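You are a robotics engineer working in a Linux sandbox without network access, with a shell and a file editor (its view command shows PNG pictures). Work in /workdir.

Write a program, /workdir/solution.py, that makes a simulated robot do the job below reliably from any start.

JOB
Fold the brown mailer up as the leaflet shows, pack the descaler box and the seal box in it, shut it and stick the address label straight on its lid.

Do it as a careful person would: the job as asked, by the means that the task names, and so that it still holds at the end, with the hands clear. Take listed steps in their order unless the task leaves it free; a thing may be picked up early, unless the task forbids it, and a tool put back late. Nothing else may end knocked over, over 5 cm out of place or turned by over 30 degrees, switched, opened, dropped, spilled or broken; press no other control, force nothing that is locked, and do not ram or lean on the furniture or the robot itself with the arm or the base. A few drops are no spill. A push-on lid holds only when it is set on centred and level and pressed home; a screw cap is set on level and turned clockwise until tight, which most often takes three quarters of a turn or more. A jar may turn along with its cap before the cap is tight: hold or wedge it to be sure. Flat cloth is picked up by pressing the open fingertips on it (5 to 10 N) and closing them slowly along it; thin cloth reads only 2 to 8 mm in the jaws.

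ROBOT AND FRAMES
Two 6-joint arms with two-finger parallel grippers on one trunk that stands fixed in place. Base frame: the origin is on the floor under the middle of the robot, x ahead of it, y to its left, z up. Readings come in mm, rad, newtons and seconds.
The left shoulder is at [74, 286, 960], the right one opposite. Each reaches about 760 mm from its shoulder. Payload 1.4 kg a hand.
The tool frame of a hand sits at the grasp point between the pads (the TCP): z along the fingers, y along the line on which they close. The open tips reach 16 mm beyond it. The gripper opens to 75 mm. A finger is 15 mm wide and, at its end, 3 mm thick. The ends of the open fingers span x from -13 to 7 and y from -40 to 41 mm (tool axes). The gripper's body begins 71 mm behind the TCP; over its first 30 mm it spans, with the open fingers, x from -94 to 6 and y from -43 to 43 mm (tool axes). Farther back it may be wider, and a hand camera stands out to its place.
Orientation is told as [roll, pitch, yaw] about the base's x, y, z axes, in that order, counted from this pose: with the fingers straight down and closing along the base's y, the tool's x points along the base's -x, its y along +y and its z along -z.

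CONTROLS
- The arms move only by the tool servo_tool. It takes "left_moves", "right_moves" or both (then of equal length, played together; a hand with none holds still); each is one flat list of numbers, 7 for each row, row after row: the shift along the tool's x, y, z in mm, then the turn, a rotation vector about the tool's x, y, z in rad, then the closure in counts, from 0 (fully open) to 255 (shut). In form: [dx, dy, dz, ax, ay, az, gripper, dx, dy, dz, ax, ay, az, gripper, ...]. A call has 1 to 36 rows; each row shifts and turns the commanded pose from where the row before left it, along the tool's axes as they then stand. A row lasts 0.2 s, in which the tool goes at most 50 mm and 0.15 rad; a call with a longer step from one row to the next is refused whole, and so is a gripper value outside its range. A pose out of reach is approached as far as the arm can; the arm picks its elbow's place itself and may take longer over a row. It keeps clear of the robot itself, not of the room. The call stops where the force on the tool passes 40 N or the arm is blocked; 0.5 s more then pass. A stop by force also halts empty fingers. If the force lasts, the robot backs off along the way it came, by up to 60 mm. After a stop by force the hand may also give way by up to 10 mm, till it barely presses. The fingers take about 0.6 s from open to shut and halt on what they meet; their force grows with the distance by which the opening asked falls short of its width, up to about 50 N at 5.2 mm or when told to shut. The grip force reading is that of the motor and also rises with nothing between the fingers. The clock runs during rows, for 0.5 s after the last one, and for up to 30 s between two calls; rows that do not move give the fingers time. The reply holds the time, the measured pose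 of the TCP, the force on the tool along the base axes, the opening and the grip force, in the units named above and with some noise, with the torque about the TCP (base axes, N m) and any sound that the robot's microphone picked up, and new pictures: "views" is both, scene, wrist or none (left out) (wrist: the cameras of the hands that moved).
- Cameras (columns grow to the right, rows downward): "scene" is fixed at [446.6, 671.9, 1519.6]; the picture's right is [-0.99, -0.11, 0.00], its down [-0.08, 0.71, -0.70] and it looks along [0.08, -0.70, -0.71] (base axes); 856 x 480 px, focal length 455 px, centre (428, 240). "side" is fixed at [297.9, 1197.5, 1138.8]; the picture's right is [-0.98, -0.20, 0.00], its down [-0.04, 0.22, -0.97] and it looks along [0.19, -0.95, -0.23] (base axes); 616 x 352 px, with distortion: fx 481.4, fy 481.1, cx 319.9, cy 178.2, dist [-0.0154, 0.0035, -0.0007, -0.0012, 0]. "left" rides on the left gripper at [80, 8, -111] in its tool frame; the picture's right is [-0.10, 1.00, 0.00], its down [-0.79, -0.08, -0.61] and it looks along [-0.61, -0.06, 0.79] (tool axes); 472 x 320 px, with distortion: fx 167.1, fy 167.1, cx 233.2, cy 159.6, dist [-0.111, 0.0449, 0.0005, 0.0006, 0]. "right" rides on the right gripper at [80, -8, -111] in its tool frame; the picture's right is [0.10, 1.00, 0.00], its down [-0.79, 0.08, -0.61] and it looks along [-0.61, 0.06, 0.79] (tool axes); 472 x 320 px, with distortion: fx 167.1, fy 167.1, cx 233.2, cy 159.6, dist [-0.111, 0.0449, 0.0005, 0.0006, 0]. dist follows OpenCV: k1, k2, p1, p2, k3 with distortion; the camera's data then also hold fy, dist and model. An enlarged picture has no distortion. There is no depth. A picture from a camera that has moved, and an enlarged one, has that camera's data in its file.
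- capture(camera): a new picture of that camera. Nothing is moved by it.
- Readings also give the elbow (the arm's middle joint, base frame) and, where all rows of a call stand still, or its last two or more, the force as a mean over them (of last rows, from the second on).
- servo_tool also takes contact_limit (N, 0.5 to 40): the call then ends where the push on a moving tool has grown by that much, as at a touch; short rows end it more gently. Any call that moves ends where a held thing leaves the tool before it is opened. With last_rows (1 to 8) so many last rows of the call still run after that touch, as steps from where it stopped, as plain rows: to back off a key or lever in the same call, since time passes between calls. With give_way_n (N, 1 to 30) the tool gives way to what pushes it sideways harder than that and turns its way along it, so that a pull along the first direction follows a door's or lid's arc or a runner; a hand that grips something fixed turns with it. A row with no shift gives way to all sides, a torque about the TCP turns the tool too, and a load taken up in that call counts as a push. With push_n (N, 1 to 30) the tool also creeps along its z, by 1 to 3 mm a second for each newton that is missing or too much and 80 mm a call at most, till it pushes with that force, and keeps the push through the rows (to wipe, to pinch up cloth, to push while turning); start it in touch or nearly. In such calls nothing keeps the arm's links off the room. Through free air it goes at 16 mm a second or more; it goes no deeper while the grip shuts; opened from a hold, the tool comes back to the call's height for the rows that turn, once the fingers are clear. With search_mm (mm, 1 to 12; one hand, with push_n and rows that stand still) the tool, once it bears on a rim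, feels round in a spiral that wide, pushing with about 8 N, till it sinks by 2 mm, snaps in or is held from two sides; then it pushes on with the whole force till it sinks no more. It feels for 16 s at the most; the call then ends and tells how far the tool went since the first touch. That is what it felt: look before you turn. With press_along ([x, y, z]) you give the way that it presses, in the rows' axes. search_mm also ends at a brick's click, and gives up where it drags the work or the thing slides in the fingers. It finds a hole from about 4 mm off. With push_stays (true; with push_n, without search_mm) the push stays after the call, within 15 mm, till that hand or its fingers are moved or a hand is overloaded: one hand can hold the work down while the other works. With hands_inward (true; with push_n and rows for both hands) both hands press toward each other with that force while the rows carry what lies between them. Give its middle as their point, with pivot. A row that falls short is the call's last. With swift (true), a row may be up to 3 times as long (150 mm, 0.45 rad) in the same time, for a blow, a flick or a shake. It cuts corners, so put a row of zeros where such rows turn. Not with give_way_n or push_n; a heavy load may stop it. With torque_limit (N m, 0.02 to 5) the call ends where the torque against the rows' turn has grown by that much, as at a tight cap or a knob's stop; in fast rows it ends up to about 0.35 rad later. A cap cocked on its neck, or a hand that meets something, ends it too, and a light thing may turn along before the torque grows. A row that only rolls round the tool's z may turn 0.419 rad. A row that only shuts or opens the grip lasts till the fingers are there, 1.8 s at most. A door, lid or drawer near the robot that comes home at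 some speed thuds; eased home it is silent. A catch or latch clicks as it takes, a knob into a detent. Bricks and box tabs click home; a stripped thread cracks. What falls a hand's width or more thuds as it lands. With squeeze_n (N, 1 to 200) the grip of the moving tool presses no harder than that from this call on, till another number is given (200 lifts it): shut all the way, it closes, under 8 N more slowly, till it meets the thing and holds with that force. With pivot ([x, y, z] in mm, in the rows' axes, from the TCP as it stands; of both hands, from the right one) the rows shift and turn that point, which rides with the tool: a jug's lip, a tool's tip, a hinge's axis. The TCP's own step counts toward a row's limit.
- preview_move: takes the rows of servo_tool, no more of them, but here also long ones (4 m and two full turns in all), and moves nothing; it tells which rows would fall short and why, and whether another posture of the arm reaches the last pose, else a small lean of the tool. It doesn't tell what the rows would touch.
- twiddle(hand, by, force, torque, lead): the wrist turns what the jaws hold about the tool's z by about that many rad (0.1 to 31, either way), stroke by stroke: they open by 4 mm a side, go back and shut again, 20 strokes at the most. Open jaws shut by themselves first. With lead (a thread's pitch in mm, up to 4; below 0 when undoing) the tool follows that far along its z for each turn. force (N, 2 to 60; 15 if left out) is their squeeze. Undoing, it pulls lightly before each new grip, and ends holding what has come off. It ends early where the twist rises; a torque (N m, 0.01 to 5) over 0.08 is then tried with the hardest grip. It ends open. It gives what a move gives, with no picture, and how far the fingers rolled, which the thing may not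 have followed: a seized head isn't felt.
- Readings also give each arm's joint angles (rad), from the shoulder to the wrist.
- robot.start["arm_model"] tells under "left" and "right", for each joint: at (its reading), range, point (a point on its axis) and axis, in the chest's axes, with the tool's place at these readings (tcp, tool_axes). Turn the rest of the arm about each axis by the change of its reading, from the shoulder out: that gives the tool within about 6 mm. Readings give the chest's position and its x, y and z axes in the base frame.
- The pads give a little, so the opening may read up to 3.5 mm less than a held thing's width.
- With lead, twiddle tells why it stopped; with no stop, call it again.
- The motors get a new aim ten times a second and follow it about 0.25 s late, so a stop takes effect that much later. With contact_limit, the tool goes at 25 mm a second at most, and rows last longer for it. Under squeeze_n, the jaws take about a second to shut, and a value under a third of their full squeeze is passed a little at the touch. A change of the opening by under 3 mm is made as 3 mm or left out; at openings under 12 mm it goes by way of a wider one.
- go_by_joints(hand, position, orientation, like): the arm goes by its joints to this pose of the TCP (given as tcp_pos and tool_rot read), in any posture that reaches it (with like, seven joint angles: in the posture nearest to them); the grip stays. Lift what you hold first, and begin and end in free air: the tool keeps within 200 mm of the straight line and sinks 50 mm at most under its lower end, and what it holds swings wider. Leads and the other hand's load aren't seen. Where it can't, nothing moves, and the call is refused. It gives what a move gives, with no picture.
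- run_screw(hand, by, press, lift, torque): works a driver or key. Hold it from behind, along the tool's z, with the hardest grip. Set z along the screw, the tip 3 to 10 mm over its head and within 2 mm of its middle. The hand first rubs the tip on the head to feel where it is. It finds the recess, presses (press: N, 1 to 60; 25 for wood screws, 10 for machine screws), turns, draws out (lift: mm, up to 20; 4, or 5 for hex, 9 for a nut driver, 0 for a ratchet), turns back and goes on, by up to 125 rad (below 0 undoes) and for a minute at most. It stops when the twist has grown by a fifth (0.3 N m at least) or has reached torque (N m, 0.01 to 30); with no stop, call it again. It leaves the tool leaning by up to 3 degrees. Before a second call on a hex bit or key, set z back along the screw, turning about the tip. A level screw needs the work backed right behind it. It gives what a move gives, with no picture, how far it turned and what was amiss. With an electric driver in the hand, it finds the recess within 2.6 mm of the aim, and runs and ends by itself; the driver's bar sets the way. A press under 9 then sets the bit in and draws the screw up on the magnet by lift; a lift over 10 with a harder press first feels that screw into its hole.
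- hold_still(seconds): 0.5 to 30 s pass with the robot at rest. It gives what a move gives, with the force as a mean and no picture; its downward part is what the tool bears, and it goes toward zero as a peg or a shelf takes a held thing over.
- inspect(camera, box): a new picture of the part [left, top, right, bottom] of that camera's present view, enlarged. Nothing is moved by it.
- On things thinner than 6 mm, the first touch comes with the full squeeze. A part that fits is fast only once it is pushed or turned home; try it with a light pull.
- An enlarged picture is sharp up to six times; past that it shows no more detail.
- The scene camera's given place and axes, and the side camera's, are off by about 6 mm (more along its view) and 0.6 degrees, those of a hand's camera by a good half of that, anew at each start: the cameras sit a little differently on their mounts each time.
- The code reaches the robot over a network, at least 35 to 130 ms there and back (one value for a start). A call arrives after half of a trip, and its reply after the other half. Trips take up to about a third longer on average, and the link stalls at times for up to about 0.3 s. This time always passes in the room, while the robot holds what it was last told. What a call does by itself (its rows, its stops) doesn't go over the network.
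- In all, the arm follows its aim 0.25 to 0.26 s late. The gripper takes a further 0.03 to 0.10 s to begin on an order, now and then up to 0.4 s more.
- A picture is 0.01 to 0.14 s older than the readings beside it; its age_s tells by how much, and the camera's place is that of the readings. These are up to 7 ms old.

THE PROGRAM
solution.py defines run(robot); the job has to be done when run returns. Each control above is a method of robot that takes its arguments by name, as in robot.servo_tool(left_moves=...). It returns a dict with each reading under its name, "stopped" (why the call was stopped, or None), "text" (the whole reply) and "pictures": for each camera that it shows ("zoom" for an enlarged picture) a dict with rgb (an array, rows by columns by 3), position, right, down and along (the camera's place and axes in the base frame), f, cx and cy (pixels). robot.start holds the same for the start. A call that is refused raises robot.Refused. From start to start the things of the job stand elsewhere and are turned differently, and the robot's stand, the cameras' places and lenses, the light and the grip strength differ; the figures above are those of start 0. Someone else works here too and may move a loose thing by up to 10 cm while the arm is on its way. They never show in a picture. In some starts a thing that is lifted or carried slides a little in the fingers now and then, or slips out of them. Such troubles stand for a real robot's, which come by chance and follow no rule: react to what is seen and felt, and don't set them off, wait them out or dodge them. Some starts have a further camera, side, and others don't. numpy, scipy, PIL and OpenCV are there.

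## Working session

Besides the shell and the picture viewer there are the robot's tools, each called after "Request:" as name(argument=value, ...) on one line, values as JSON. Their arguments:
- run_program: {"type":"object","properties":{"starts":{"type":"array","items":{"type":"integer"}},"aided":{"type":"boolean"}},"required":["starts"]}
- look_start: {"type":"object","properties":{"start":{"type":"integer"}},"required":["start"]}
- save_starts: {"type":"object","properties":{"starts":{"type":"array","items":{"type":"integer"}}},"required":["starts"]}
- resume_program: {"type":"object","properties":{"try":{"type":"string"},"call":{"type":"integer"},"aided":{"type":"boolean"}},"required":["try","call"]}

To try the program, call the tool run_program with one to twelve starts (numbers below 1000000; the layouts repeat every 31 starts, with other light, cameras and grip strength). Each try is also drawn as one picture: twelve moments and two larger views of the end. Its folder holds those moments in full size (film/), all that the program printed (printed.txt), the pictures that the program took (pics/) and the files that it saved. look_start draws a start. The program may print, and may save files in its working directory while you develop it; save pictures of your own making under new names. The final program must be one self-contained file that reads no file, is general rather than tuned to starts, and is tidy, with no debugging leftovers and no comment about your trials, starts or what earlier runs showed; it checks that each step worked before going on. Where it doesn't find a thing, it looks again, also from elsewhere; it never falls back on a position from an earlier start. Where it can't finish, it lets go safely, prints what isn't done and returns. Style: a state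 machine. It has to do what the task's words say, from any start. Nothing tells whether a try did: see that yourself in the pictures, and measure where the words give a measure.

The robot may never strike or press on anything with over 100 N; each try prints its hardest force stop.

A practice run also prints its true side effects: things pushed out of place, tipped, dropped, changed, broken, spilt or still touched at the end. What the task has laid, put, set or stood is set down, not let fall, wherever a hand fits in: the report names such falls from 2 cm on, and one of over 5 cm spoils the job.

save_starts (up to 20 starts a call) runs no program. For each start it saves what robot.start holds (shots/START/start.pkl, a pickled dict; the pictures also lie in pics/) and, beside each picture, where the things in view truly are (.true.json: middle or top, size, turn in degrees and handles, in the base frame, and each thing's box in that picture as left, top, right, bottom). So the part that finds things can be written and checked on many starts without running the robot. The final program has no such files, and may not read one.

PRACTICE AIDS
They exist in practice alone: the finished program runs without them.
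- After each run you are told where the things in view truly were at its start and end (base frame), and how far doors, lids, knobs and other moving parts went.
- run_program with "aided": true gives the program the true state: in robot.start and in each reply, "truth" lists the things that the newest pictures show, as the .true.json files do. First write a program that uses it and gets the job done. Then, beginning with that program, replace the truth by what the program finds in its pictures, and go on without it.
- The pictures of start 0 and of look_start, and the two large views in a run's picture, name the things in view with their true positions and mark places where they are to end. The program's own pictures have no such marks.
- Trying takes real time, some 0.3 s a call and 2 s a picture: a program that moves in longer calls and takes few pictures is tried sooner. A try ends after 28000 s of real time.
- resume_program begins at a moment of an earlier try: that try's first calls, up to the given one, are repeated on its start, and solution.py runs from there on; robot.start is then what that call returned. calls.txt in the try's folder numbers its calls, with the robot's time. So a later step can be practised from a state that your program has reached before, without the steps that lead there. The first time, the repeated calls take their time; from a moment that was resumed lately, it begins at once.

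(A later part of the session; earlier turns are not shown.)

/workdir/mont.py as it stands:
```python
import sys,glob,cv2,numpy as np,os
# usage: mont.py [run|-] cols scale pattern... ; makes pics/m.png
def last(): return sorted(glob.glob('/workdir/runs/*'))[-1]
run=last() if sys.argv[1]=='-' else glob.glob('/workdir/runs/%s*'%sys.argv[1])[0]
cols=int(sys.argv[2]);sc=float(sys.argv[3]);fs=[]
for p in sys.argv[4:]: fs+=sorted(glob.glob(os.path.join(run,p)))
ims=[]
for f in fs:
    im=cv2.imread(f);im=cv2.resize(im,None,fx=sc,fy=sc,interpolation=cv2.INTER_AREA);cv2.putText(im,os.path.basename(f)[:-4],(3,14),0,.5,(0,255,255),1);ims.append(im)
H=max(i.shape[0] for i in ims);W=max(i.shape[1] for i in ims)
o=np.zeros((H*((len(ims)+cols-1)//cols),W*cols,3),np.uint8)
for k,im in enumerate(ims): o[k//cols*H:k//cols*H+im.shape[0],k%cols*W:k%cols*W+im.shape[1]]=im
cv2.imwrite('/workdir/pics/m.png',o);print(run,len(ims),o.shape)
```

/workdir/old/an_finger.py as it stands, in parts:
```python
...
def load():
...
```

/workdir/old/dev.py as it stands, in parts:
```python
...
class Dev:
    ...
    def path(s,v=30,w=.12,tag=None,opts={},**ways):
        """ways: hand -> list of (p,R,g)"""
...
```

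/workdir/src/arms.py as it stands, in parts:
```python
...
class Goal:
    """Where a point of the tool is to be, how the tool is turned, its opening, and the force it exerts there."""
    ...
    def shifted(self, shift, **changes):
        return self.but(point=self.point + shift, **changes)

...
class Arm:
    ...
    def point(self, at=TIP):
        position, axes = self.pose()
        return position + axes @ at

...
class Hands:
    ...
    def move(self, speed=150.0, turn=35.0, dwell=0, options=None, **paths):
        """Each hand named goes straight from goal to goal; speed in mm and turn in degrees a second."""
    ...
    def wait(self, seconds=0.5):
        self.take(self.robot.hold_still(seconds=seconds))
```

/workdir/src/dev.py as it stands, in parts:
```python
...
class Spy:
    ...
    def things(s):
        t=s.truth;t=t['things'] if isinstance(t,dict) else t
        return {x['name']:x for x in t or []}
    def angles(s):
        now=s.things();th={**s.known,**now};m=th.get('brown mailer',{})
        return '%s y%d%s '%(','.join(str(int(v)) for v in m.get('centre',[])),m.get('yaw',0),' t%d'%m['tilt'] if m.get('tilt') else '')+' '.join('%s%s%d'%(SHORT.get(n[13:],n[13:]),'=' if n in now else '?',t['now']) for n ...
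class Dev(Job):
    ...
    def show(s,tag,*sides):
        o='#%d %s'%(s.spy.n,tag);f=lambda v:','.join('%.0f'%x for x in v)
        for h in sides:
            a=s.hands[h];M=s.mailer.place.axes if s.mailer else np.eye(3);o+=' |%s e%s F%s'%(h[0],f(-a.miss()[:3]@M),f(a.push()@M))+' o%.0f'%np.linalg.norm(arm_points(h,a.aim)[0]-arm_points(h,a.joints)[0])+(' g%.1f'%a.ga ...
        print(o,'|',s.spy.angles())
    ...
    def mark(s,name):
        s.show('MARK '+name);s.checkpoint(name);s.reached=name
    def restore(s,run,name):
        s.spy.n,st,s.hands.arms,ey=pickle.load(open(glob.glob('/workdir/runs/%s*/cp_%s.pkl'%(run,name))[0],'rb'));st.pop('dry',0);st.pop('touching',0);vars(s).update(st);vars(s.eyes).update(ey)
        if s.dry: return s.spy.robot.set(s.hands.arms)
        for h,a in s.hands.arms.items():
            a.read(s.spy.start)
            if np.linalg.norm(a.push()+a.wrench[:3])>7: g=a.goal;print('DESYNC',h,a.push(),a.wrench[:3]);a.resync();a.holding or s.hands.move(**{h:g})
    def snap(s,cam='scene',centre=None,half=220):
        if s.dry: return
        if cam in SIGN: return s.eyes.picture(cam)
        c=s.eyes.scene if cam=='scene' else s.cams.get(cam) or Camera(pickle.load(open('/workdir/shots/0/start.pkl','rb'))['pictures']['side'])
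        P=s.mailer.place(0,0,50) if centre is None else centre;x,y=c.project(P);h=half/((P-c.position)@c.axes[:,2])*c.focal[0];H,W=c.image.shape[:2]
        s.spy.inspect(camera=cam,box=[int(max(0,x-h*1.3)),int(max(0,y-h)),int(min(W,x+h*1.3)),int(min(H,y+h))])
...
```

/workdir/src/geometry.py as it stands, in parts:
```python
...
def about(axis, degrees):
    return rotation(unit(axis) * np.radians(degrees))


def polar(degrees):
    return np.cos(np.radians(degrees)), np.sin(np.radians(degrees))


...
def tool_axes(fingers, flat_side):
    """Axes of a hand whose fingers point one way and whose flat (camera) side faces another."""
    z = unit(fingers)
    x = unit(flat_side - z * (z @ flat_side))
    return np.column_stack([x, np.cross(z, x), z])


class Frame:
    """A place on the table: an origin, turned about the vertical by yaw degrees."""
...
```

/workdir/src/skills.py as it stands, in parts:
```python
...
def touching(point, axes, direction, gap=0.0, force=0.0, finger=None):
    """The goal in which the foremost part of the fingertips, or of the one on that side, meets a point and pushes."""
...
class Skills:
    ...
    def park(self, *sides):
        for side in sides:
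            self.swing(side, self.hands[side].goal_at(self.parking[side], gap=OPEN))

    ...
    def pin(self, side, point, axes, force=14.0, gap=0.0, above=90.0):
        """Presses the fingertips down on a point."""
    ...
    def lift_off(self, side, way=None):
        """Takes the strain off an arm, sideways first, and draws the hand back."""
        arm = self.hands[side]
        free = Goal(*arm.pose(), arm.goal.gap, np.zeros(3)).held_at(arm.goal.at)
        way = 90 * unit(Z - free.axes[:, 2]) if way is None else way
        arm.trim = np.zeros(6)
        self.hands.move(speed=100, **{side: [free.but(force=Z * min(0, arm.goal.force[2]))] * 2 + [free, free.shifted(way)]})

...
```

Request:
resume_program(try="082_start0", call=671, aided=true)

```text
start 0: the program ran to its end; ended at 1002 s after 27 calls; force stops 0; side effects: sp label is still touched; picture: runs/083_start0/film.png
truly, at the start (base frame, mm): brown mailer middle [424.0, 115.0, 741.0], turned -84.0 degrees; descaler box middle [561.0, -416.0, 762.0], turned -17.0 degrees; brown mailer inside top [428.0, 115.0, 743.0], turned -84.0 degrees; seal box middle [586.0, -335.0, 761.0], turned -17.0 degrees; address label middle [616.0, -241.0, 827.0], turned -17.0 degrees; brown mailer right front ear middle [345.0, -16.0, 741.0], turned to -0.0 degrees (shut 90.0, open 0.0); brown mailer front wall middle [332.0, 106.0, 741.0], turned to 0.0 degrees (shut 90.0, open 0.0); brown mailer right outer wall middle [437.0, -15.0, 741.0], turned to 0.0 degrees (shut 90.0, open 0.0); brown mailer right wall top middle [440.0, -49.0, 741.0], turned to 0.0 degrees (shut 90.0, open 0.0); brown mailer left front ear middle [321.0, 228.0, 741.0], turned to -0.0 degrees (shut 90.0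, open 0.0); brown mailer right inner wall middle [443.0, -84.0, 741.0], turned to 0.0 degrees (shut 90.0, open 0.0); brown mailer left outer wall middle [412.0, 244.0, 741.0], turned to 0.0 degrees (shut 90.0, open 0.0); brown mailer right back ear middle [527.0, 2.0, 741.0], turned to 0.0 degrees (shut 90.0, open 0.0); brown mailer back wall middle [517.0, 124.0, 741.0], turned to -0.0 degrees (shut 90.0, open 0.0); brown mailer left wall top middle [408.0, 279.0, 741.0], turned to 0.0 degrees (shut 90.0, open 0.0); brown mailer left inner wall middle [405.0, 313.0, 741.0], turned to 0.0 degrees (shut 90.0, open 0.0)
truly, at the end (base frame, mm): brown mailer middle [357.0, 160.0, 741.0], turned -90.0 degrees; descaler box middle [561.0, -416.0, 762.0], turned -17.0 degrees; seal box middle [586.0, -335.0, 761.0], turned -17.0 degrees; address label middle [372.0, 127.0, 814.0], turned 90.0 degrees; brown mailer lid middle [357.0, 160.0, 802.0], turned to 91.0 degrees (shut 90.0, open 0.0); brown mailer back wall middle [418.0, 159.0, 773.0], turned to 91.2 degrees (shut 90.0, open 0.0); brown mailer right wall top middle [357.0, 64.0, 805.0], turned to 79.7 degrees (shut 90.0, open 0.0); brown mailer right inner wall middle [357.0, 68.0, 775.0], turned to 99.5 degrees (shut 90.0, open 0.0); brown mailer right outer wall middle [357.0, 61.0, 773.0], turned to 89.6 degrees (shut 90.0, open 0.0); brown mailer tuck flap middle [298.0, 160.0, 772.0], turned to 88.6 degrees (shut 90.0, open 0.0); brown mailer front wall middle [295.0, 160.0, 773.0], turned to 89.2 degrees (shut 90.0, open 0.0); brown mailer left lid wing middle [357.0, 246.0, 779.0], turned to 91.8 degrees (shut 90.0, open 0.0); brown mailer left wall top middle [357.0, 255.0, 805.0], turned to 80.8 degrees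 (shut 90.0, open 0.0); brown mailer left inner wall middle [357.0, 251.0, 775.0], turned to 98.5 degrees (shut 90.0, open 0.0); brown mailer left outer wall middle [357.0, 258.0, 773.0], turned to 89.6 degrees (shut 90.0, open 0.0); label feeder middle [627.0, -205.0, 789.0], turned -17.0 degrees
truly, parts that move: brown mailer right front ear turns from 90 (shut) to 0 (open) degrees: -0 at the start, -0 to 89.6 on the way, 89.5 at the end; brown mailer front wall turns from 90 (shut) to 0 (open) degrees: 0 at the start, 0 to 89.2 on the way, 89.2 at the end; brown mailer right outer wall turns from 90 (shut) to 0 (open) degrees: 0 at the start, 0 to 89.7 on the way, 89.6 at the end; brown mailer right wall top turns from 90 (shut) to 0 (open) degrees: 0 at the start, 0 to 79.7 on the way, 79.7 at the end; brown mailer left front ear turns from 90 (shut) to 0 (open) degrees: -0 at the start, -0 to -0 on the way, -0 at the end; brown mailer right inner wall turns from 90 (shut) to 0 (open) degrees: 0 at the start, 0 to 99.5 on the way, 99.5 at the end; brown mailer left outer wall turns from 90 (shut) to 0 (open) degrees: 0 at the start, 0 to 89.6 on the way, 89.6 at the end; brown mailer right back ear turns from 90 (shut) to 0 (open) degrees: 0 at the start, 0 to 0 on the way, 0 at the end
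TROUBLE the right hand cannot reach [424. 134. 825.] ['20, in run', '245, in move']
reached K4
```

```bash
cd /workdir; cat runs/083_start0/log.txt; python3 mont.py 083 4 0.6 'pics/*zoom.png'
```

```text
[357.  136.4 808. ]
#677 over [[354.0, 137.0, 845.0], 88.0, 36, [819.0, 871.0]] w[0.4 0.2 0.2] |r e1,1,-1 F3,0,0 o10 |  y0 B=91 F=89 lw=91 LO=89 LT=80 LID=91 RI=99 RT=79
#679 MARK K3 |  y0 B=91 F=89 LI=98 lw=91 LO=89 LT=80 LID=91 rfe=89 RI=99 rw?91 RO=89 RT=79 TF=88
checkpoint K3 call 679
#680 lay 40 [[356.0, 137.0, 841.0], 88.0, 37, [814.0, 867.0]] w[-3.1 -1.4  0.7] |r e-0,2,7 F3,-0,-0 o4 |  y0 B=91 F=89 LI=98 lw=91 LO=89 LT=80 LID=91 rfe=89 RI=99 rw?91 RO=89 RT=79 TF=88
#683 lay 25 [[358.0, 139.0, 824.0], 88.0, 30, [802.0, 847.0]] w[-5.4 -1.8  0.8] |r e-1,0,2 F4,-1,-1 o6 |  y0 B=91 F=89 LI=98 lw=91 LO=89 LT=80 LID=91 rfe=89 RI=99 rw?91 RO=89 RT=79 TF=88
#686 lay 12 [[358.0, 138.0, 817.0], 88.0, 17, [802.0, 831.0]] w[-1.2 -0.6  0.3] |r e-1,-1,-0 F4,-1,-0 o7 |  y0 B=91 F=89 LI=98 lw=91 LO=89 LT=80 LID=91 rfe=89 RI=99 rw?91 RO=89 RT=79 TF=88
#688 MARK K4 |  y0 B=91 F=89 LI=98 lw=91 LO=89 LT=80 LID=91 rfe=89 RI=99 rw?91 RO=89 RT=79 TF=88
checkpoint K4 call 688
#689 opened [[362.0, 136.0, 817.0], 89.0, 18, [802.0, 832.0]] w[-1.6 -0.9  0.8] |r e1,1,-0 F3,-0,-0 o5 |  y0 B=91 F=89 LI=98 lw=91 LO=89 LT=80 LID=91 rfe=89 RI=99 rw?91 RO=89 RT=79 TF=88
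#692 out -35 [[370.0, 136.0, 817.0], 89.0, 18, [803.0, 831.0]] w[-2.8 -1.4  0. ] |r e0,0,-1 F3,-0,0 o7 |  y0 B=91 F=89 LI=98 lw=91 LO=89 LT=80 LID=91 rfe=89 RI=99 rw?91 RO=89 RT=79 TF=88
#695 out -50 [[369.0, 126.0, 812.0], 89.0, 13, [803.0, 821.0]] w[-2.5 -0.9 -0.6] |r e6,-8,-4 F3,-0,0 o9 |  y0 B=91 F=89 LI=98 lw=91 LO=89 LT=80 LID=91 rfe=89 RI=99 rw?91 RO=89 RT=79 TF=88
TROUBLE the right hand cannot reach [424. 134. 825.] ['20, in run', '245, in move']
#697 trouble |l e-1,2,1 F0,0,-1 o2 |r e6,-8,-4 F3,-0,0 o9 |  y0 B=91 F=89 LI=98 lw=91 LO=89 LT=80 LID=91 rfe=89 RI=99 rw?91 RO=89 RT=79 TF=88
/workdir/runs/083_start0 16 (1152, 2056, 3)
```

View /workdir/pics/m.png

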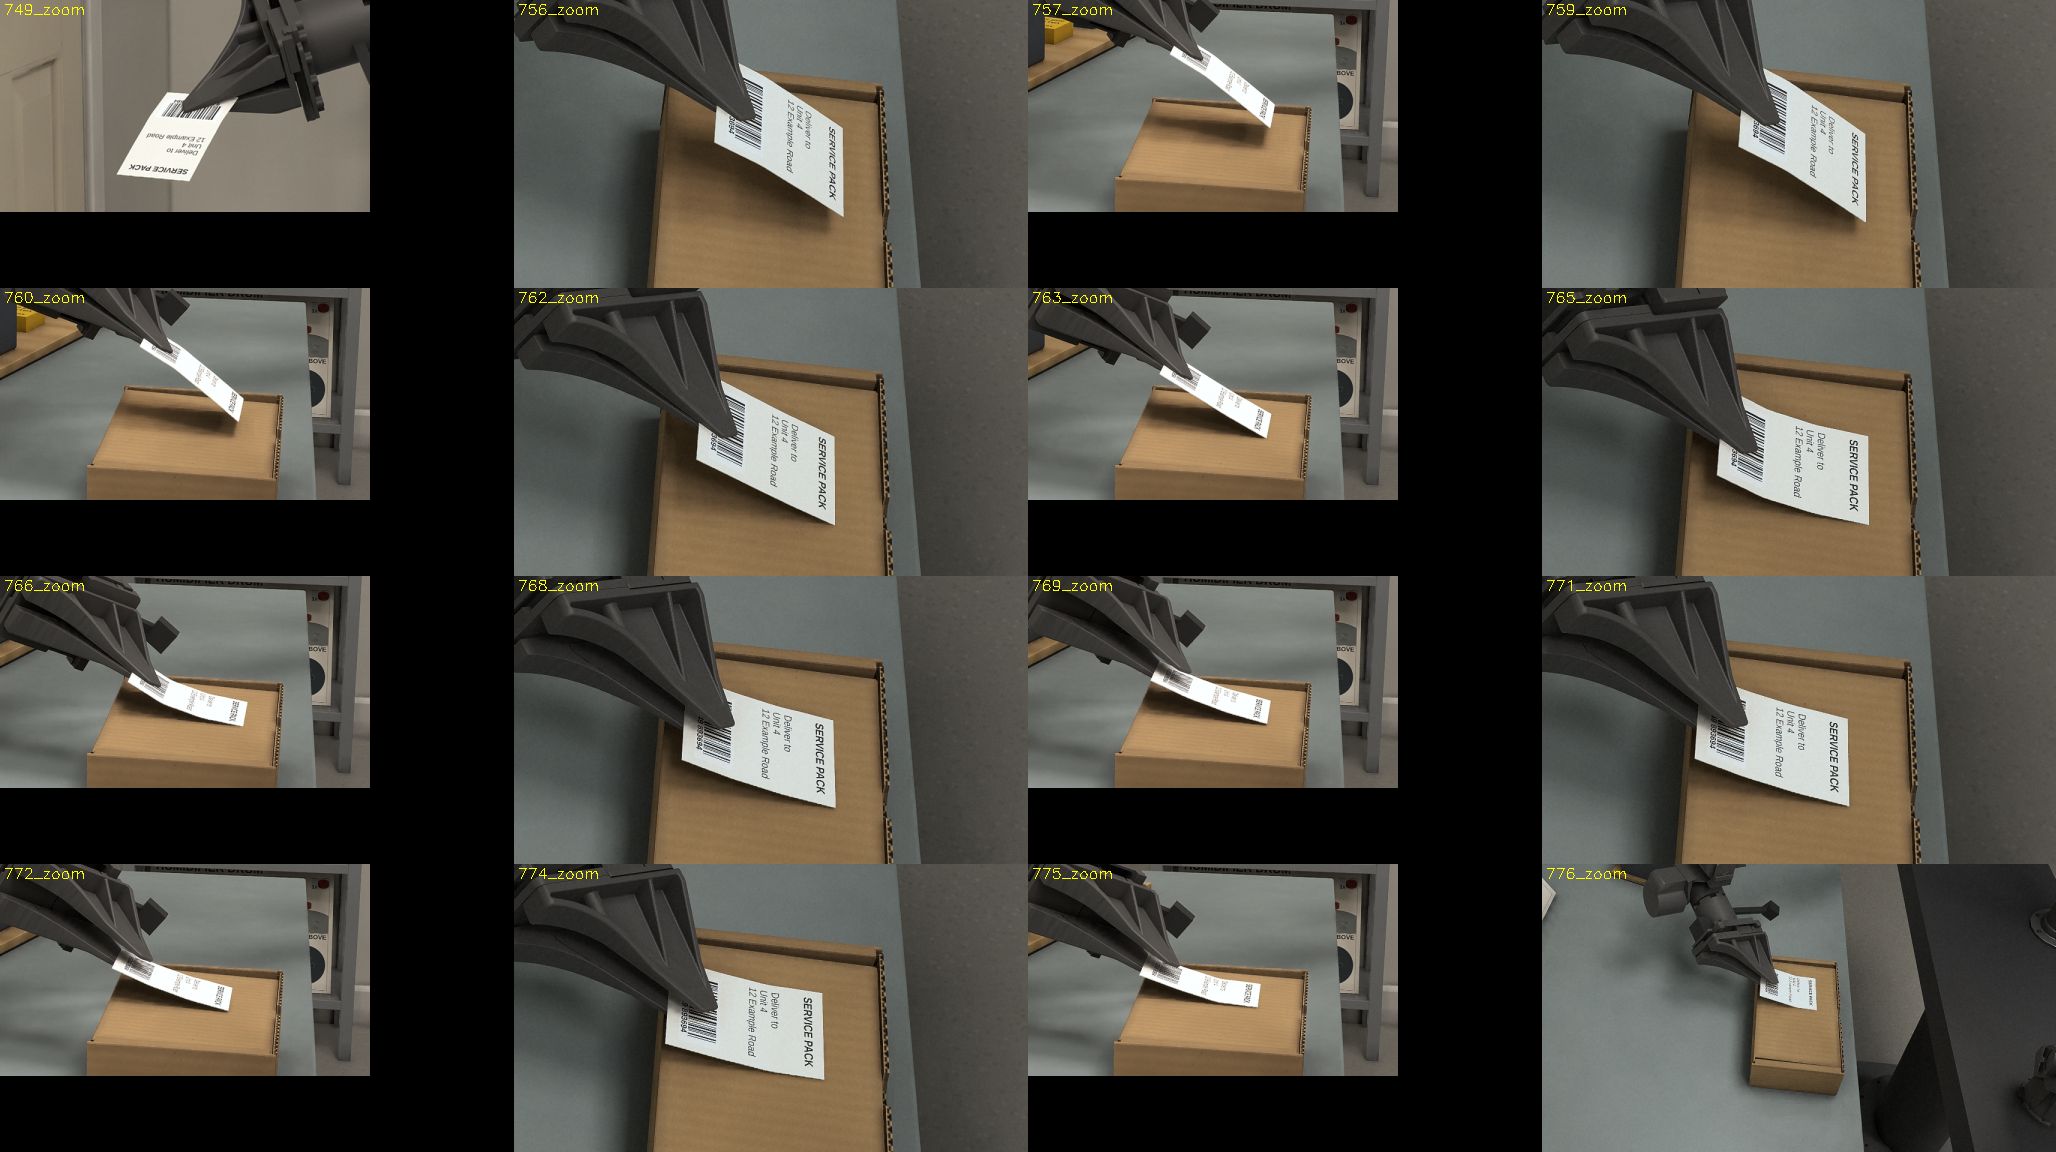

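```bash
cd /workdir; cat > solution.py <<'EOF'
import sys; sys.path.insert(0,'/workdir/src')
from dev import *
@quietly
def run(d):
    d.restore('083_start0','K4');H=d.hands;d.mind_board=False;d.mailer.angles['lid']=90
    c=d.mailer.point('lid',20,184.5,0);L=Frame(c[0],c[1],d.mailer.place.yaw+180,c[2]);print(c)
    def hold(F,beta,psi,gap=0,s=-28,h=0):
        T=F.axes@about(X,-beta);c,n=polar(psi)
        return Goal(F(0,s,h),T@tool_axes(vec(n,c,0),vec(-c,n,0)),gap,vec(7,0,16))
    def rec(tag,half=80,side=False):
        t=d.spy.things().get('address label',{});d.show(tag+' '+str([t.get(k) for k in('centre','yaw','tilt','foot_top_z')])+' w'+str(H['right'].wrench[:3]),'right','left')
        d.snap('side',centre=L(0,0,15),half=half)
    A=tool_axes(vec(0.25,-0.45,-1),vec(0,1,0))
    def wipe(s,f,u=0): return touching(L(u,s,-3),A,-Z,0,f)
    d.pin('left',L(0,36,-3),A,force=5);rec('pinned')
    H.move(speed=30,left=wipe(15,5));rec('wiped');d.mark('K5')
    H['right'].holding=False
    H.move(dwell=3,right=hold(L,30,55,12,-25.5,17));rec('opened')
    g=hold(L,30,55,12,-25.5,17)
    for s in (8,16,26,40,70):
        H.move(speed=30,dwell=1,right=g.shifted(-s*g.axes[:,2]));rec('out %d'%s)
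    d.park('right');d.mark('K6')
    for s in (-10,-38):
        H.move(speed=30,left=wipe(s,5));rec('wipe %d'%s)
    d.lift_off('left');d.park('left');H.wait(3);rec('end');d.snap(centre=L(0,0,15),half=90);print(d.spy.things().get('address label'))
EOF
python3 mock.py 0 2>&1 | tail -20
```

```text
MOCK run 18 {'arms': 19}
MOCK run 21 {'right reach': (np.float64(0.05), '[ 29.  78.  31.  71. 165. -26.]')}
MOCK swing 59 {'right reach': (np.float64(0.05), '[ 26.  76.  31.  74. 162. -26.]')}
mock done []
```

Request:
resume_program(try="083_start0", call=688, aided=true)

```text
start 0: the program ran to its end; ended at 1042 s after 32 calls; force stops 0; side effects: none; picture: runs/084_start0/film.png
truly, at the start (base frame, mm): brown mailer middle [424.0, 115.0, 741.0], turned -84.0 degrees; descaler box middle [561.0, -416.0, 762.0], turned -17.0 degrees; brown mailer inside top [428.0, 115.0, 743.0], turned -84.0 degrees; seal box middle [586.0, -335.0, 761.0], turned -17.0 degrees; address label middle [616.0, -241.0, 827.0], turned -17.0 degrees; brown mailer right front ear middle [345.0, -16.0, 741.0], turned to -0.0 degrees (shut 90.0, open 0.0); brown mailer front wall middle [332.0, 106.0, 741.0], turned to 0.0 degrees (shut 90.0, open 0.0); brown mailer right outer wall middle [437.0, -15.0, 741.0], turned to 0.0 degrees (shut 90.0, open 0.0); brown mailer right wall top middle [440.0, -49.0, 741.0], turned to 0.0 degrees (shut 90.0, open 0.0); brown mailer left front ear middle [321.0, 228.0, 741.0], turned to -0.0 degrees (shut 90.0, open 0.0); brown mailer right inner wall middle [443.0, -84.0, 741.0], turned to 0.0 degrees (shut 90.0, open 0.0); brown mailer left outer wall middle [412.0, 244.0, 741.0], turned to 0.0 degrees (shut 90.0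, open 0.0); brown mailer right back ear middle [527.0, 2.0, 741.0], turned to 0.0 degrees (shut 90.0, open 0.0); brown mailer back wall middle [517.0, 124.0, 741.0], turned to -0.0 degrees (shut 90.0, open 0.0); brown mailer left wall top middle [408.0, 279.0, 741.0], turned to 0.0 degrees (shut 90.0, open 0.0); brown mailer left inner wall middle [405.0, 313.0, 741.0], turned to 0.0 degrees (shut 90.0, open 0.0)
truly, at the end (base frame, mm): descaler box middle [561.0, -416.0, 762.0], turned -17.0 degrees; seal box middle [586.0, -335.0, 761.0], turned -17.0 degrees; address label middle [424.0, 130.0, 804.0], turned 89.0 degrees
truly, parts that move: brown mailer right front ear turns from 90 (shut) to 0 (open) degrees: -0 at the start, -0 to 89.6 on the way, 89.6 at the end; brown mailer front wall turns from 90 (shut) to 0 (open) degrees: 0 at the start, 0 to 89.4 on the way, 89.4 at the end; brown mailer right outer wall turns from 90 (shut) to 0 (open) degrees: 0 at the start, 0 to 89.7 on the way, 89.6 at the end; brown mailer right wall top turns from 90 (shut) to 0 (open) degrees: 0 at the start, 0 to 79.7 on the way, 79.7 at the end; brown mailer left front ear turns from 90 (shut) to 0 (open) degrees: -0 at the start, -0 to -0 on the way, -0 at the end; brown mailer right inner wall turns from 90 (shut) to 0 (open) degrees: 0 at the start, 0 to 99.5 on the way, 99.5 at the end; brown mailer left outer wall turns from 90 (shut) to 0 (open) degrees: 0 at the start, 0 to 89.6 on the way, 89.6 at the end; brown mailer right back ear turns from 90 (shut) to 0 (open) degrees: 0 at the start, 0 to 0 on the way, 0 at the end
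reached K6
```

```bash
cd /workdir; cut -c1-330 runs/084_start0/log.txt | sed 's/ B=91.*//'; python3 mont.py 084 4 0.7 'pics/*zoom.png'
```

```text
[357.  136.4 808. ]
#695 pinned [[359.0, 138.0, 817.0], 88.0, 19, [802.0, 831.0]] w[-2.  -0.7 -0.4] |r e-1,-0,0 F5,-1,-1 o6 |l e-5,-8,-3 F0,2,-6 o11 |  y0
#697 wiped [[359.0, 138.0, 817.0], 88.0, 25, [802.0, 831.0]] w[-0.4 -0.2  0.7] |r e-1,-0,0 F4,-1,-1 o6 |l e-6,-28,-3 F1,5,-13 o16 |  y0 B=90 F=89 LI=98 lw=91 LO=89 LT=80 LID=91 rfe=89 RI=99 RO=89 RT=79 TF=88
#698 MARK K5 |  y0 B=90 F=89 LI=98 lw=91 LO=89 LT=80 LID=91 rfe=89 RI=99 RO=89 RT=79 TF=88
checkpoint K5 call 698
#699 opened [[363.0, 137.0, 817.0], 89.0, 24, [802.0, 831.0]] w[0.1 0.8 0.8] |r e-0,1,-0 F3,-0,-0 o6 |l e-5,-25,-3 F1,5,-12 o14 |  y0 B=90 F=89 LI=98 lw=91 LO=89 LT=80 LID=91 rfe=89 RI=99 RO=89 RT=79 TF=88
#701 out 8 [[362.0, 137.0, 817.0], 89.0, 26, [802.0, 832.0]] w[-1.5 -0.3  0.3] |r e-0,-0,-0 F3,0,0 o7 |l e-5,-24,-3 F1,5,-12 o14 |  y0 B=90 F=89 LI=98 lw=91 LO=89 LT=80 LID=91 rfe=89 RI=99 RO=89 RT=79 TF=88
#703 out 16 [[362.0, 137.0, 818.0], 89.0, 26, [802.0, 834.0]] w[-0.9 -0.9  0.4] |r e1,0,2 F2,0,0 o5 |l e-5,-24,-3 F1,5,-12 o14 |  y0 B=90 F=89 LI=98 lw=91 LO=89 LT=80 LID=91 rfe=89 RI=99 RO=89 RT=79 TF=88
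#705 out 26 [[362.0, 137.0, 818.0], 89.0, 23, [802.0, 834.0]] w[ 0.9  0.9 -0.5] |r e1,-0,0 F2,1,1 o5 |l e-5,-24,-3 F1,5,-12 o14 |  y0 B=90 F=89 LI=98 lw=91 LO=89 LT=80 LID=91 rfe=89 RI=99 RO=89 RT=79 TF=88
#707 out 40 [[366.0, 137.0, 806.0], 89.0, 8, [802.0, 809.0]] w[-5.4 -1.8  1.2] |r e1,0,2 F3,-1,0 o5 |l e-5,-24,-3 F1,5,-12 o14 |  y0 B=90 F=89 LI=98 lw=91 LO=89 LT=80 LID=91 rfe=89 RI=99 RO=89 RT=79 TF=88
#709 out 70 [[366.0, 137.0, 804.0], 89.0, 2, [802.0, 806.0]] w[-0.7 -0.5  0.5] |r e7,-10,0 F1,1,1 o5 |l e-5,-24,-3 F1,5,-12 o14 |  y0 B=90 F=89 LI=98 lw=91 LO=89 LT=80 LID=91 rfe=89 RI=99 RO=89 RT=79 TF=88
#711 MARK K6 |  y0 B=90 F=89 LI=98 lw=91 LO=89 LT=80 LID=91 rfe=89 RI=99 RO=89 RT=79 TF=88
checkpoint K6 call 711
#712 wipe -10 [[393.0, 132.0, 804.0], 89.0, 2, [802.0, 806.0]] w[1.4 0.3 0.6] |r e-2,2,-6 F-0,-0,4 o7 |l e-2,-18,-2 F0,4,-9 o14 |  y0 B=90 F=89 LI=98 lw=91 LO=89 LT=80 LID=91 rfe=89 RI=99 RO=89 RT=79 TF=88
#714 wipe -38 [[424.0, 130.0, 804.0], 89.0, 2, [802.0, 806.0]] w[ 1.  -0.2 -0.5] |r e-2,2,-6 F-0,-0,4 o7 |l e-0,-14,-2 F0,3,-8 o16 |  y0 B=90 F=89 LI=98 lw=91 LO=89 LT=80 LID=91 rfe=89 RI=99 RO=89 RT=79 TF=88
#718 end [[424.0, 130.0, 804.0], 89.0, 2, [802.0, 806.0]] w[ 0.6 -1.6  0.3] |r e-2,2,-6 F-0,-0,4 o7 |l e-0,3,-0 F-0,0,-0 o3 |  y0 B?90 F?89 LI?98 lw?91 LO?89 LT?80 LID?91 rfe?89 RI?99 RO?89 RT?79 TF?88
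{'name': 'address label', 'centre': [424.0, 130.0, 804.0], 'size': [60.0, 90.0, 0.0], 'yaw': 89.0, 'tilt': 2, 'foot_top_z': [802.0, 806.0]}
/workdir/runs/084_start0 13 (1344, 2396, 3)
```

View /workdir/pics/m.png

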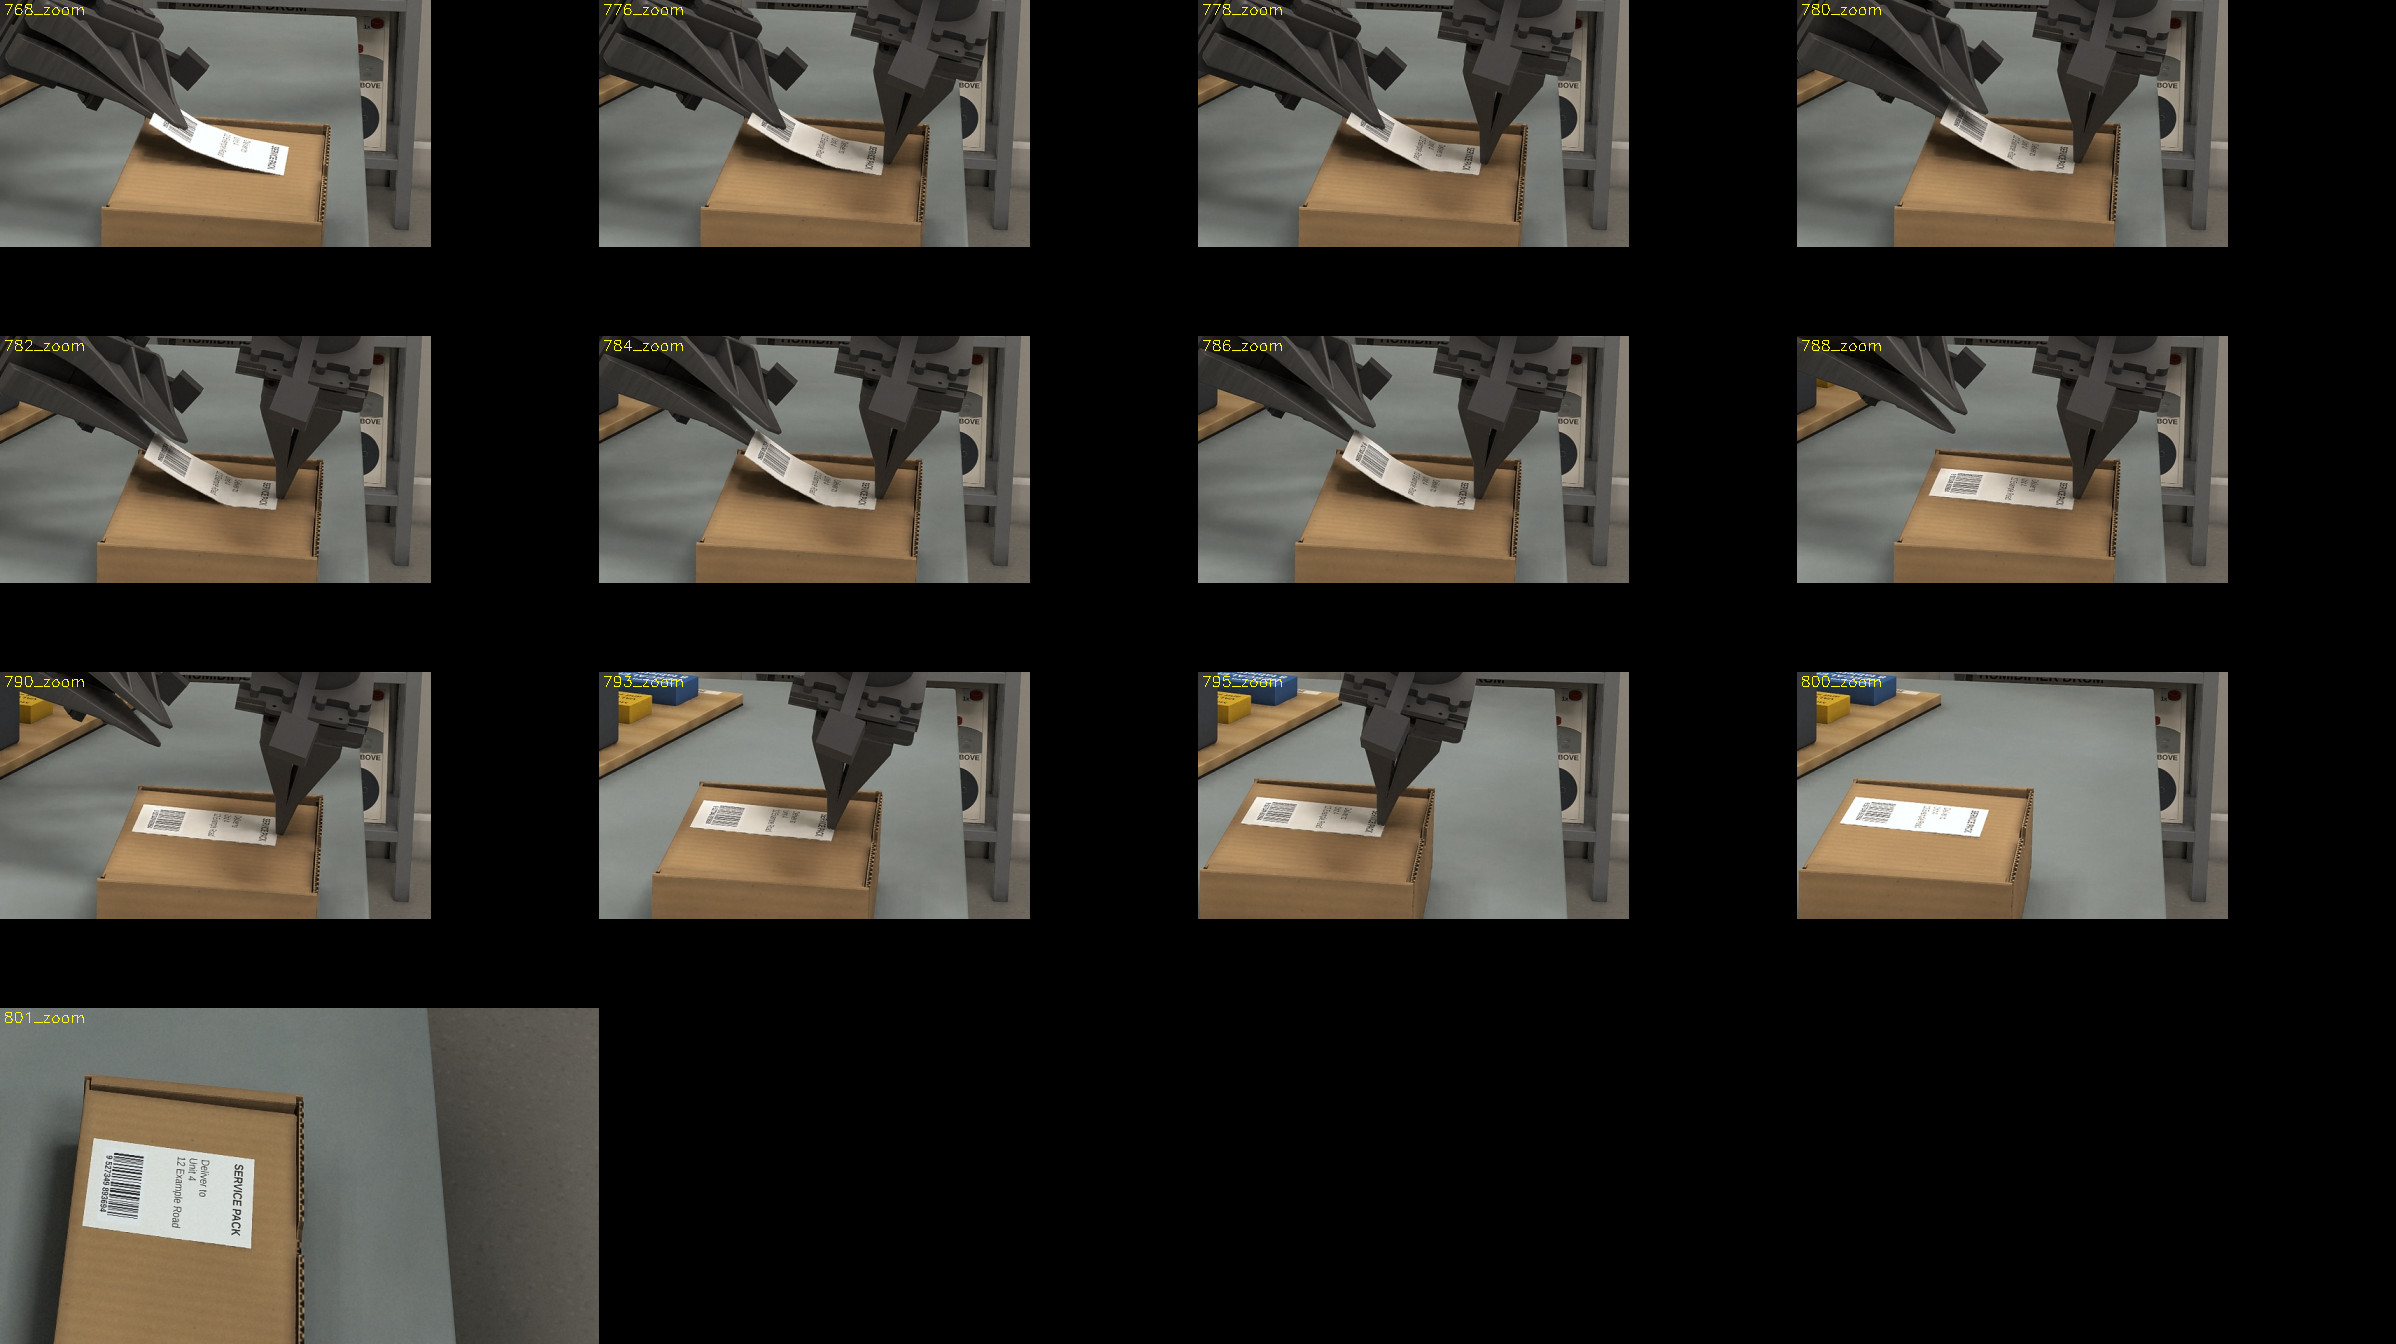

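```bash
cd /workdir
ls runs/082_start0/pics | head -40; ls runs/081_start0/pics | head; cat mock.py; cat mont.py; cat lg.py
```

```text
723_zoom.json
723_zoom.png
729_zoom.json
729_zoom.png
730_zoom.json
730_zoom.png
732_zoom.json
732_zoom.png
733_zoom.json
733_zoom.png
735_zoom.json
735_zoom.png
736_zoom.json
736_zoom.png
738_zoom.json
738_zoom.png
739_zoom.json
739_zoom.png
741_zoom.json
741_zoom.png
742_zoom.json
742_zoom.png
744_zoom.json
744_zoom.png
745_zoom.json
745_zoom.png
747_zoom.json
747_zoom.png
748_zoom.json
748_zoom.png
722_zoom.json
722_zoom.png
723_zoom.json
723_zoom.png
724_zoom.json
724_zoom.png
727_right.json
727_right.png
728_zoom.json
728_zoom.png
"""dry run: python3 mock.py START ; ideal arms, drawn pictures; reports clearances"""
import sys,glob,json,pickle,runpy,os; sys.path.insert(0,'/workdir/src')
import dev
from dev import *
class Mock:
    dry=True
    class Refused(Exception): pass
    def __init__(s,n):
        s.start=pickle.load(open(f'/workdir/shots/{n}/start.pkl','rb'));s.r=dict(s.start);s.k=0
        s.c={h:[*arm_points(h,Arm(h,s.r).joints)[:2],0] for h in SIGN};s.job=None
    def set(s,arms):
        s.c={h:[*arm_points(h,a.aim)[:2],255*(1-a.goal.gap/75)] for h,a in arms.items()}
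    def out(s):
        for h,c in s.c.items():
            p,R=c[:2]
            if s.job and h in s.loaded: p,R,_=arm_points(h,s.loaded[h])
            s.r[h+'_tcp_pos']=list(p);s.r[h+'_tool_rot']=list(Rotation.from_matrix(R*[-1,1,-1]).as_euler('xyz'));s.r[h+'_finger_gap']=75*(1-c[2]/255)
        return dict(s.r,stopped=None,text='')
    loaded={}
    def __getattr__(s,n): return lambda **k:s.out()
def play(self,steps,options):
    """ideal motion, with checks"""
    w={};job=JOB[0];job.spy.n+=1;self.heard='click, click'
    for goals in (dict(zip(steps,row)) for row in zip(*steps.values())):
        for h,g in goals.items():
            a=self[h];a.goal=g;a.trim=np.zeros(6);a.aim=a.aim_for(g);a.joints=a.joints_for(g);a.gap=max(g.gap,2.3)
            for q in(a.aim,a.joints):
                if joint_room(q)<.1: w[h+' reach']=min(w.get(h+' reach',(9,)),(round(joint_room(q),2),str(np.degrees(q).round())))
            if min(a.aim[4],np.pi-a.aim[4])<.2: w[h+' singular']=1
        def low(k,v,lim):
            if v<lim: w[k]=min(w.get(k,99),round(v))
        sp={h:arm_spheres(h,self[h].aim,self[h].gap) for h in SIGN};low('arms(aim)',gap_between(*sp.values()),5)
        for h in steps: low(h+' trunk',gap_to_trunk(sp[h]),0)
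        sp={h:arm_spheres(h,self[h].joints,self[h].gap) for h in SIGN};low('arms',gap_between(*sp.values()),20)
        for h in steps:
            g=goals[h];P=hand_points(g.gap)@g.axes.T+g.position;low(h+' table',min(P[:,2].min(),(sp[h][:29,2]-sp[h][:29,3]).min())-TABLE,-.5)
            low(h+' board',(np.hypot(np.maximum(sp[h][:,1]-20,0),np.maximum(sp[h][:,2]-830,0))-sp[h][:,3]).min() if getattr(job,'mind_board',True) else 9,0)
            if job.mailer:
                for name,(T,sh) in job.mailer.poses().items():
                    if name in getattr(job,'touching',()) or not any(abs(job.mailer.angles[k])>5 for k in chain(name)): continue
                    L=(sp[h][:,:3]-sh)@T;poly=np.float32(PANELS[name][3]);near=abs(L[:,2]-1.5)<sp[h][:,3]+1
                    for l,r in zip(L[near],sp[h][near,3]):
                        if r>11: low(h+' '+name,np.hypot(max(0,-cv2.pointPolygonTest(poly,(l[0],l[1]),True)),l[2]-1.5)-r-1.5,0)
    if w:
        f=[x for x in traceback.extract_stack() if x.filename.endswith(('job.py','solution.py','skills.py'))][-1];key=(f.name,f.lineno,tuple(w))
        if key not in SAID or os.environ.get('ALL'): print('MOCK',f.name,f.lineno,w,file=sys.stderr)
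        SAID.add(key)
SAID=set()
def chain(n): return [] if n is None else [n]+chain(PANELS[n][0])
def hand_points(gap):
    P=[(x,s*(gap/2+y),z) for s in(-1,1) for x,z,t in((7,16,3),(-7,16,3),(-22,-3,8),(-44,-23,15),(-64,-36,20),(-101,-47,25),(7,-50,25),(7,-70,27),(-94,-70,27)) for y in(0,t)]
    return np.array(P+[(x,y,z) for x in(-94,6) for y in(-43,43) for z in(-71,-101)]+[(x,y,z) for x in(70,105) for y in(-22,22) for z in(-100,-136)],float)
JOB=[]
if __name__=='__main__':
    Hands.play=play;Hands.settle=lambda *a,**k:None;Arm.correct=lambda *a,**k:None;Hands.wait=lambda *a,**k:None
    init=Dev.__init__
    def init2(s,r): init(s,r);JOB.append(s)
    Dev.__init__=init2;n=int(sys.argv[1]) if len(sys.argv)>1 else 0
    def fb(s): s.park('left','right');x,y,a=json.load(open('/workdir/truepose.json'))[n];s.mailer=Mailer(Frame(x,y,np.degrees(a)))
    Dev.find_blank=fb
    def cal(s):
        for h in SIGN:
            G=s.calibration_goals(h,11)
            for g in G: s.swing(h,g)
            s.park(h)
        s.misses=0
    Dev.calibrate=cal;Dev.crush=lambda *a,**k:None
    os.makedirs('/tmp/mock',exist_ok=True);os.chdir('/tmp/mock')
    if not os.environ.get('V'): sys.stdout=open('out.txt','w')
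    try: runpy.run_path('/workdir/solution.py')['run'](Mock(n))
    finally:
        sys.stdout.flush();print('mock done',[l for l in open('out.txt') if 'TROUBLE' in l],file=sys.stderr)
import sys,glob,cv2,numpy as np,os
# usage: mont.py [run|-] cols scale pattern... ; makes pics/m.png
def last(): return sorted(glob.glob('/workdir/runs/*'))[-1]
run=last() if sys.argv[1]=='-' else glob.glob('/workdir/runs/%s*'%sys.argv[1])[0]
cols=int(sys.argv[2]);sc=float(sys.argv[3]);fs=[]
for p in sys.argv[4:]: fs+=sorted(glob.glob(os.path.join(run,p)))
ims=[]
for f in fs:
    im=cv2.imread(f);im=cv2.resize(im,None,fx=sc,fy=sc,interpolation=cv2.INTER_AREA);cv2.putText(im,os.path.basename(f)[:-4],(3,14),0,.5,(0,255,255),1);ims.append(im)
H=max(i.shape[0] for i in ims);W=max(i.shape[1] for i in ims)
o=np.zeros((H*((len(ims)+cols-1)//cols),W*cols,3),np.uint8)
for k,im in enumerate(ims): o[k//cols*H:k//cols*H+im.shape[0],k%cols*W:k%cols*W+im.shape[1]]=im
cv2.imwrite('/workdir/pics/m.png',o);print(run,len(ims),o.shape)
"""python3 lg.py RUN FROM TO [keep-regex] : part of a try's log, short"""
import sys,re,glob
f=glob.glob('/workdir/runs/%s*/log.txt'%sys.argv[1])[0];a,b=int(sys.argv[2]),int(sys.argv[3]);keep=re.compile(sys.argv[4] if len(sys.argv)>4 else '.')
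n=0
for l in open(f):
    m=re.match(r'#(\d+)',l);n=int(m[1]) if m else n
    if a<=n<=b and not l.startswith('checkpoint'):
        print(' '.join(w for w in l.split() if not re.match(r'^[A-Za-z]+[=?]-?\d+$',w) or (keep.match(w) and '?' not in w))[:210])
```

```bash
cd /workdir; python3 - <<'EOF'
import json,glob,numpy as np
for n in range(31):
    th={}
    for f in glob.glob('shots/%d/pics/*.true.json'%n):
        j=json.load(open(f)); j=j['things'] if isinstance(j,dict) else j
        for t in j: th[t['name']]=t
    print(n,[(k[:4],[int(v) for v in th[k]['centre']],int(th[k]['yaw'])) for k in('descaler box','seal box','address label') if k in th], json.load(open('layouts.json'))[str(n)]['label'])
EOF
```

```text
0 [('desc', [561, -416, 762], -17), ('seal', [586, -335, 761], -17), ('addr', [616, -241, 827], -17)] [616.0, -241.0, -0.29670597283903605]
1 [('desc', [424, -114, 762], -139), ('seal', [480, -178, 761], -139), ('addr', [543, -253, 827], -139)] [543.0, -253.0, -2.426007660272118]
2 [('desc', [382, -234, 762], -39), ('seal', [436, -169, 761], -39), ('addr', [498, -93, 827], -39)] [498.0, -93.0, -0.6806784082777885]
3 [('desc', [651, -135, 762], 106), ('seal', [570, -159, 761], 106), ('addr', [476, -186, 827], 106)] [476.0, -186.0, 1.8500490071139892]
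4 [('desc', [379, -166, 762], -84), ('seal', [463, -158, 761], -84), ('addr', [561, -149, 827], -84)] [561.0, -149.0, -1.4660765716752369]
5 [('desc', [674, -91, 762], 107), ('seal', [593, -115, 761], 107), ('addr', [499, -144, 827], 107)] [499.0, -144.0, 1.8675022996339325]
6 [('desc', [457, -231, 762], -167), ('seal', [475, -314, 761], -167), ('addr', [497, -409, 827], -167)] [497.0, -409.0, -2.91469985083053]
7 [('desc', [628, -238, 762], 120), ('seal', [554, -280, 761], 120), ('addr', [469, -329, 827], 120)] [469.0, -329.0, 2.0943951023931953]
8 [('desc', [635, -55, 762], 163), ('seal', [611, -137, 761], 163), ('addr', [583, -231, 827], 163)] [583.0, -231.0, 2.8448866807507573]
9 [('desc', [486, -86, 762], -118), ('seal', [561, -125, 761], -118), ('addr', [648, -171, 827], -118)] [648.0, -171.0, -2.059488517353309]
10 [('desc', [459, -102, 762], -83), ('seal', [544, -91, 761], -83), ('addr', [641, -78, 827], -83)] [641.0, -78.0, -1.4486232791552935]
11 [('desc', [342, -287, 762], -59), ('seal', [416, -243, 761], -59), ('addr', [500, -193, 827], -59)] [500.0, -193.0, -1.0297442586766545]
12 [('desc', [547, -205, 762], -62), ('seal', [621, -165, 761], -62), ('addr', [708, -118, 827], -62)] [708.0, -118.0, -1.0821041362364843]
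13 [('desc', [375, -413, 762], -8), ('seal', [386, -329, 761], -8), ('addr', [399, -232, 827], -8)] [399.0, -232.0, -0.13962634015954636]
14 [('desc', [482, -337, 762], -52), ('seal', [549, -285, 761], -52), ('addr', [626, -225, 827], -52)] [626.0, -225.0, -0.9075712110370514]
15 [('desc', [367, -230, 762], 162), ('seal', [341, -311, 761], 162), ('addr', [311, -404, 827], 162)] [311.0, -404.0, 2.827433388230814]
16 [('desc', [503, -287, 762], 106), ('seal', [421, -310, 761], 106), ('addr', [327, -337, 827], 106)] [327.0, -337.0, 1.8500490071139892]
17 [('desc', [379, -149, 762], -100), ('seal', [463, -163, 761], -100), ('addr', [559, -180, 827], -100)] [559.0, -180.0, -1.7453292519943295]
18 [('desc', [577, -299, 762], 67), ('seal', [499, -267, 761], 67), ('addr', [408, -229, 827], 67)] [408.0, -229.0, 1.1693705988362009]
19 [('desc', [620, -222, 762], 57), ('seal', [549, -176, 761], 57), ('addr', [466, -123, 827], 57)] [466.0, -123.0, 0.9948376736367679]
20 [('desc', [405, -249, 762], -36), ('seal', [456, -180, 761], -36), ('addr', [514, -102, 827], -36)] [514.0, -102.0, -0.6283185307179586]
21 [('desc', [653, -256, 762], 24), ('seal', [619, -179, 761], 24), ('addr', [579, -89, 827], 24)] [579.0, -89.0, 0.4188790204786391]
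22 [('desc', [552, -88, 762], 176), ('seal', [547, -173, 761], 176), ('addr', [541, -270, 827], 176)] [541.0, -270.0, 3.07177948351002]
23 [('desc', [571, -425, 762], -18), ('seal', [598, -344, 761], -18), ('addr', [628, -251, 827], -18)] [628.0, -251.0, -0.3141592653589793]
24 [('desc', [506, -272, 762], 80), ('seal', [423, -257, 761], 80), ('addr', [326, -239, 827], 80)] [326.0, -239.0, 1.3962634015954636]
25 [('desc', [540, -184, 762], 80), ('seal', [457, -169, 761], 80), ('addr', [360, -152, 827], 80)] [360.0, -152.0, 1.3962634015954636]
26 [('desc', [313, -269, 762], -20), ('seal', [342, -189, 761], -20), ('addr', [375, -97, 827], -20)] [375.0, -97.0, -0.3490658503988659]
27 [('desc', [237, -182, 762], -74), ('seal', [318, -158, 761], -74), ('addr', [412, -131, 827], -74)] [412.0, -131.0, -1.2915436464758039]
28 [('desc', [588, -54, 762], 171), ('seal', [575, -138, 761], 171), ('addr', [559, -235, 827], 171)] [559.0, -235.0, 2.9845130209103035]
29 [('desc', [587, -183, 762], 76), ('seal', [504, -162, 761], 76), ('addr', [409, -138, 827], 76)] [409.0, -138.0, 1.3264502315156905]
30 [('desc', [391, -250, 762], -35), ('seal', [440, -181, 761], -35), ('addr', [496, -101, 827], -35)] [496.0, -101.0, -0.6108652381980153]
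```

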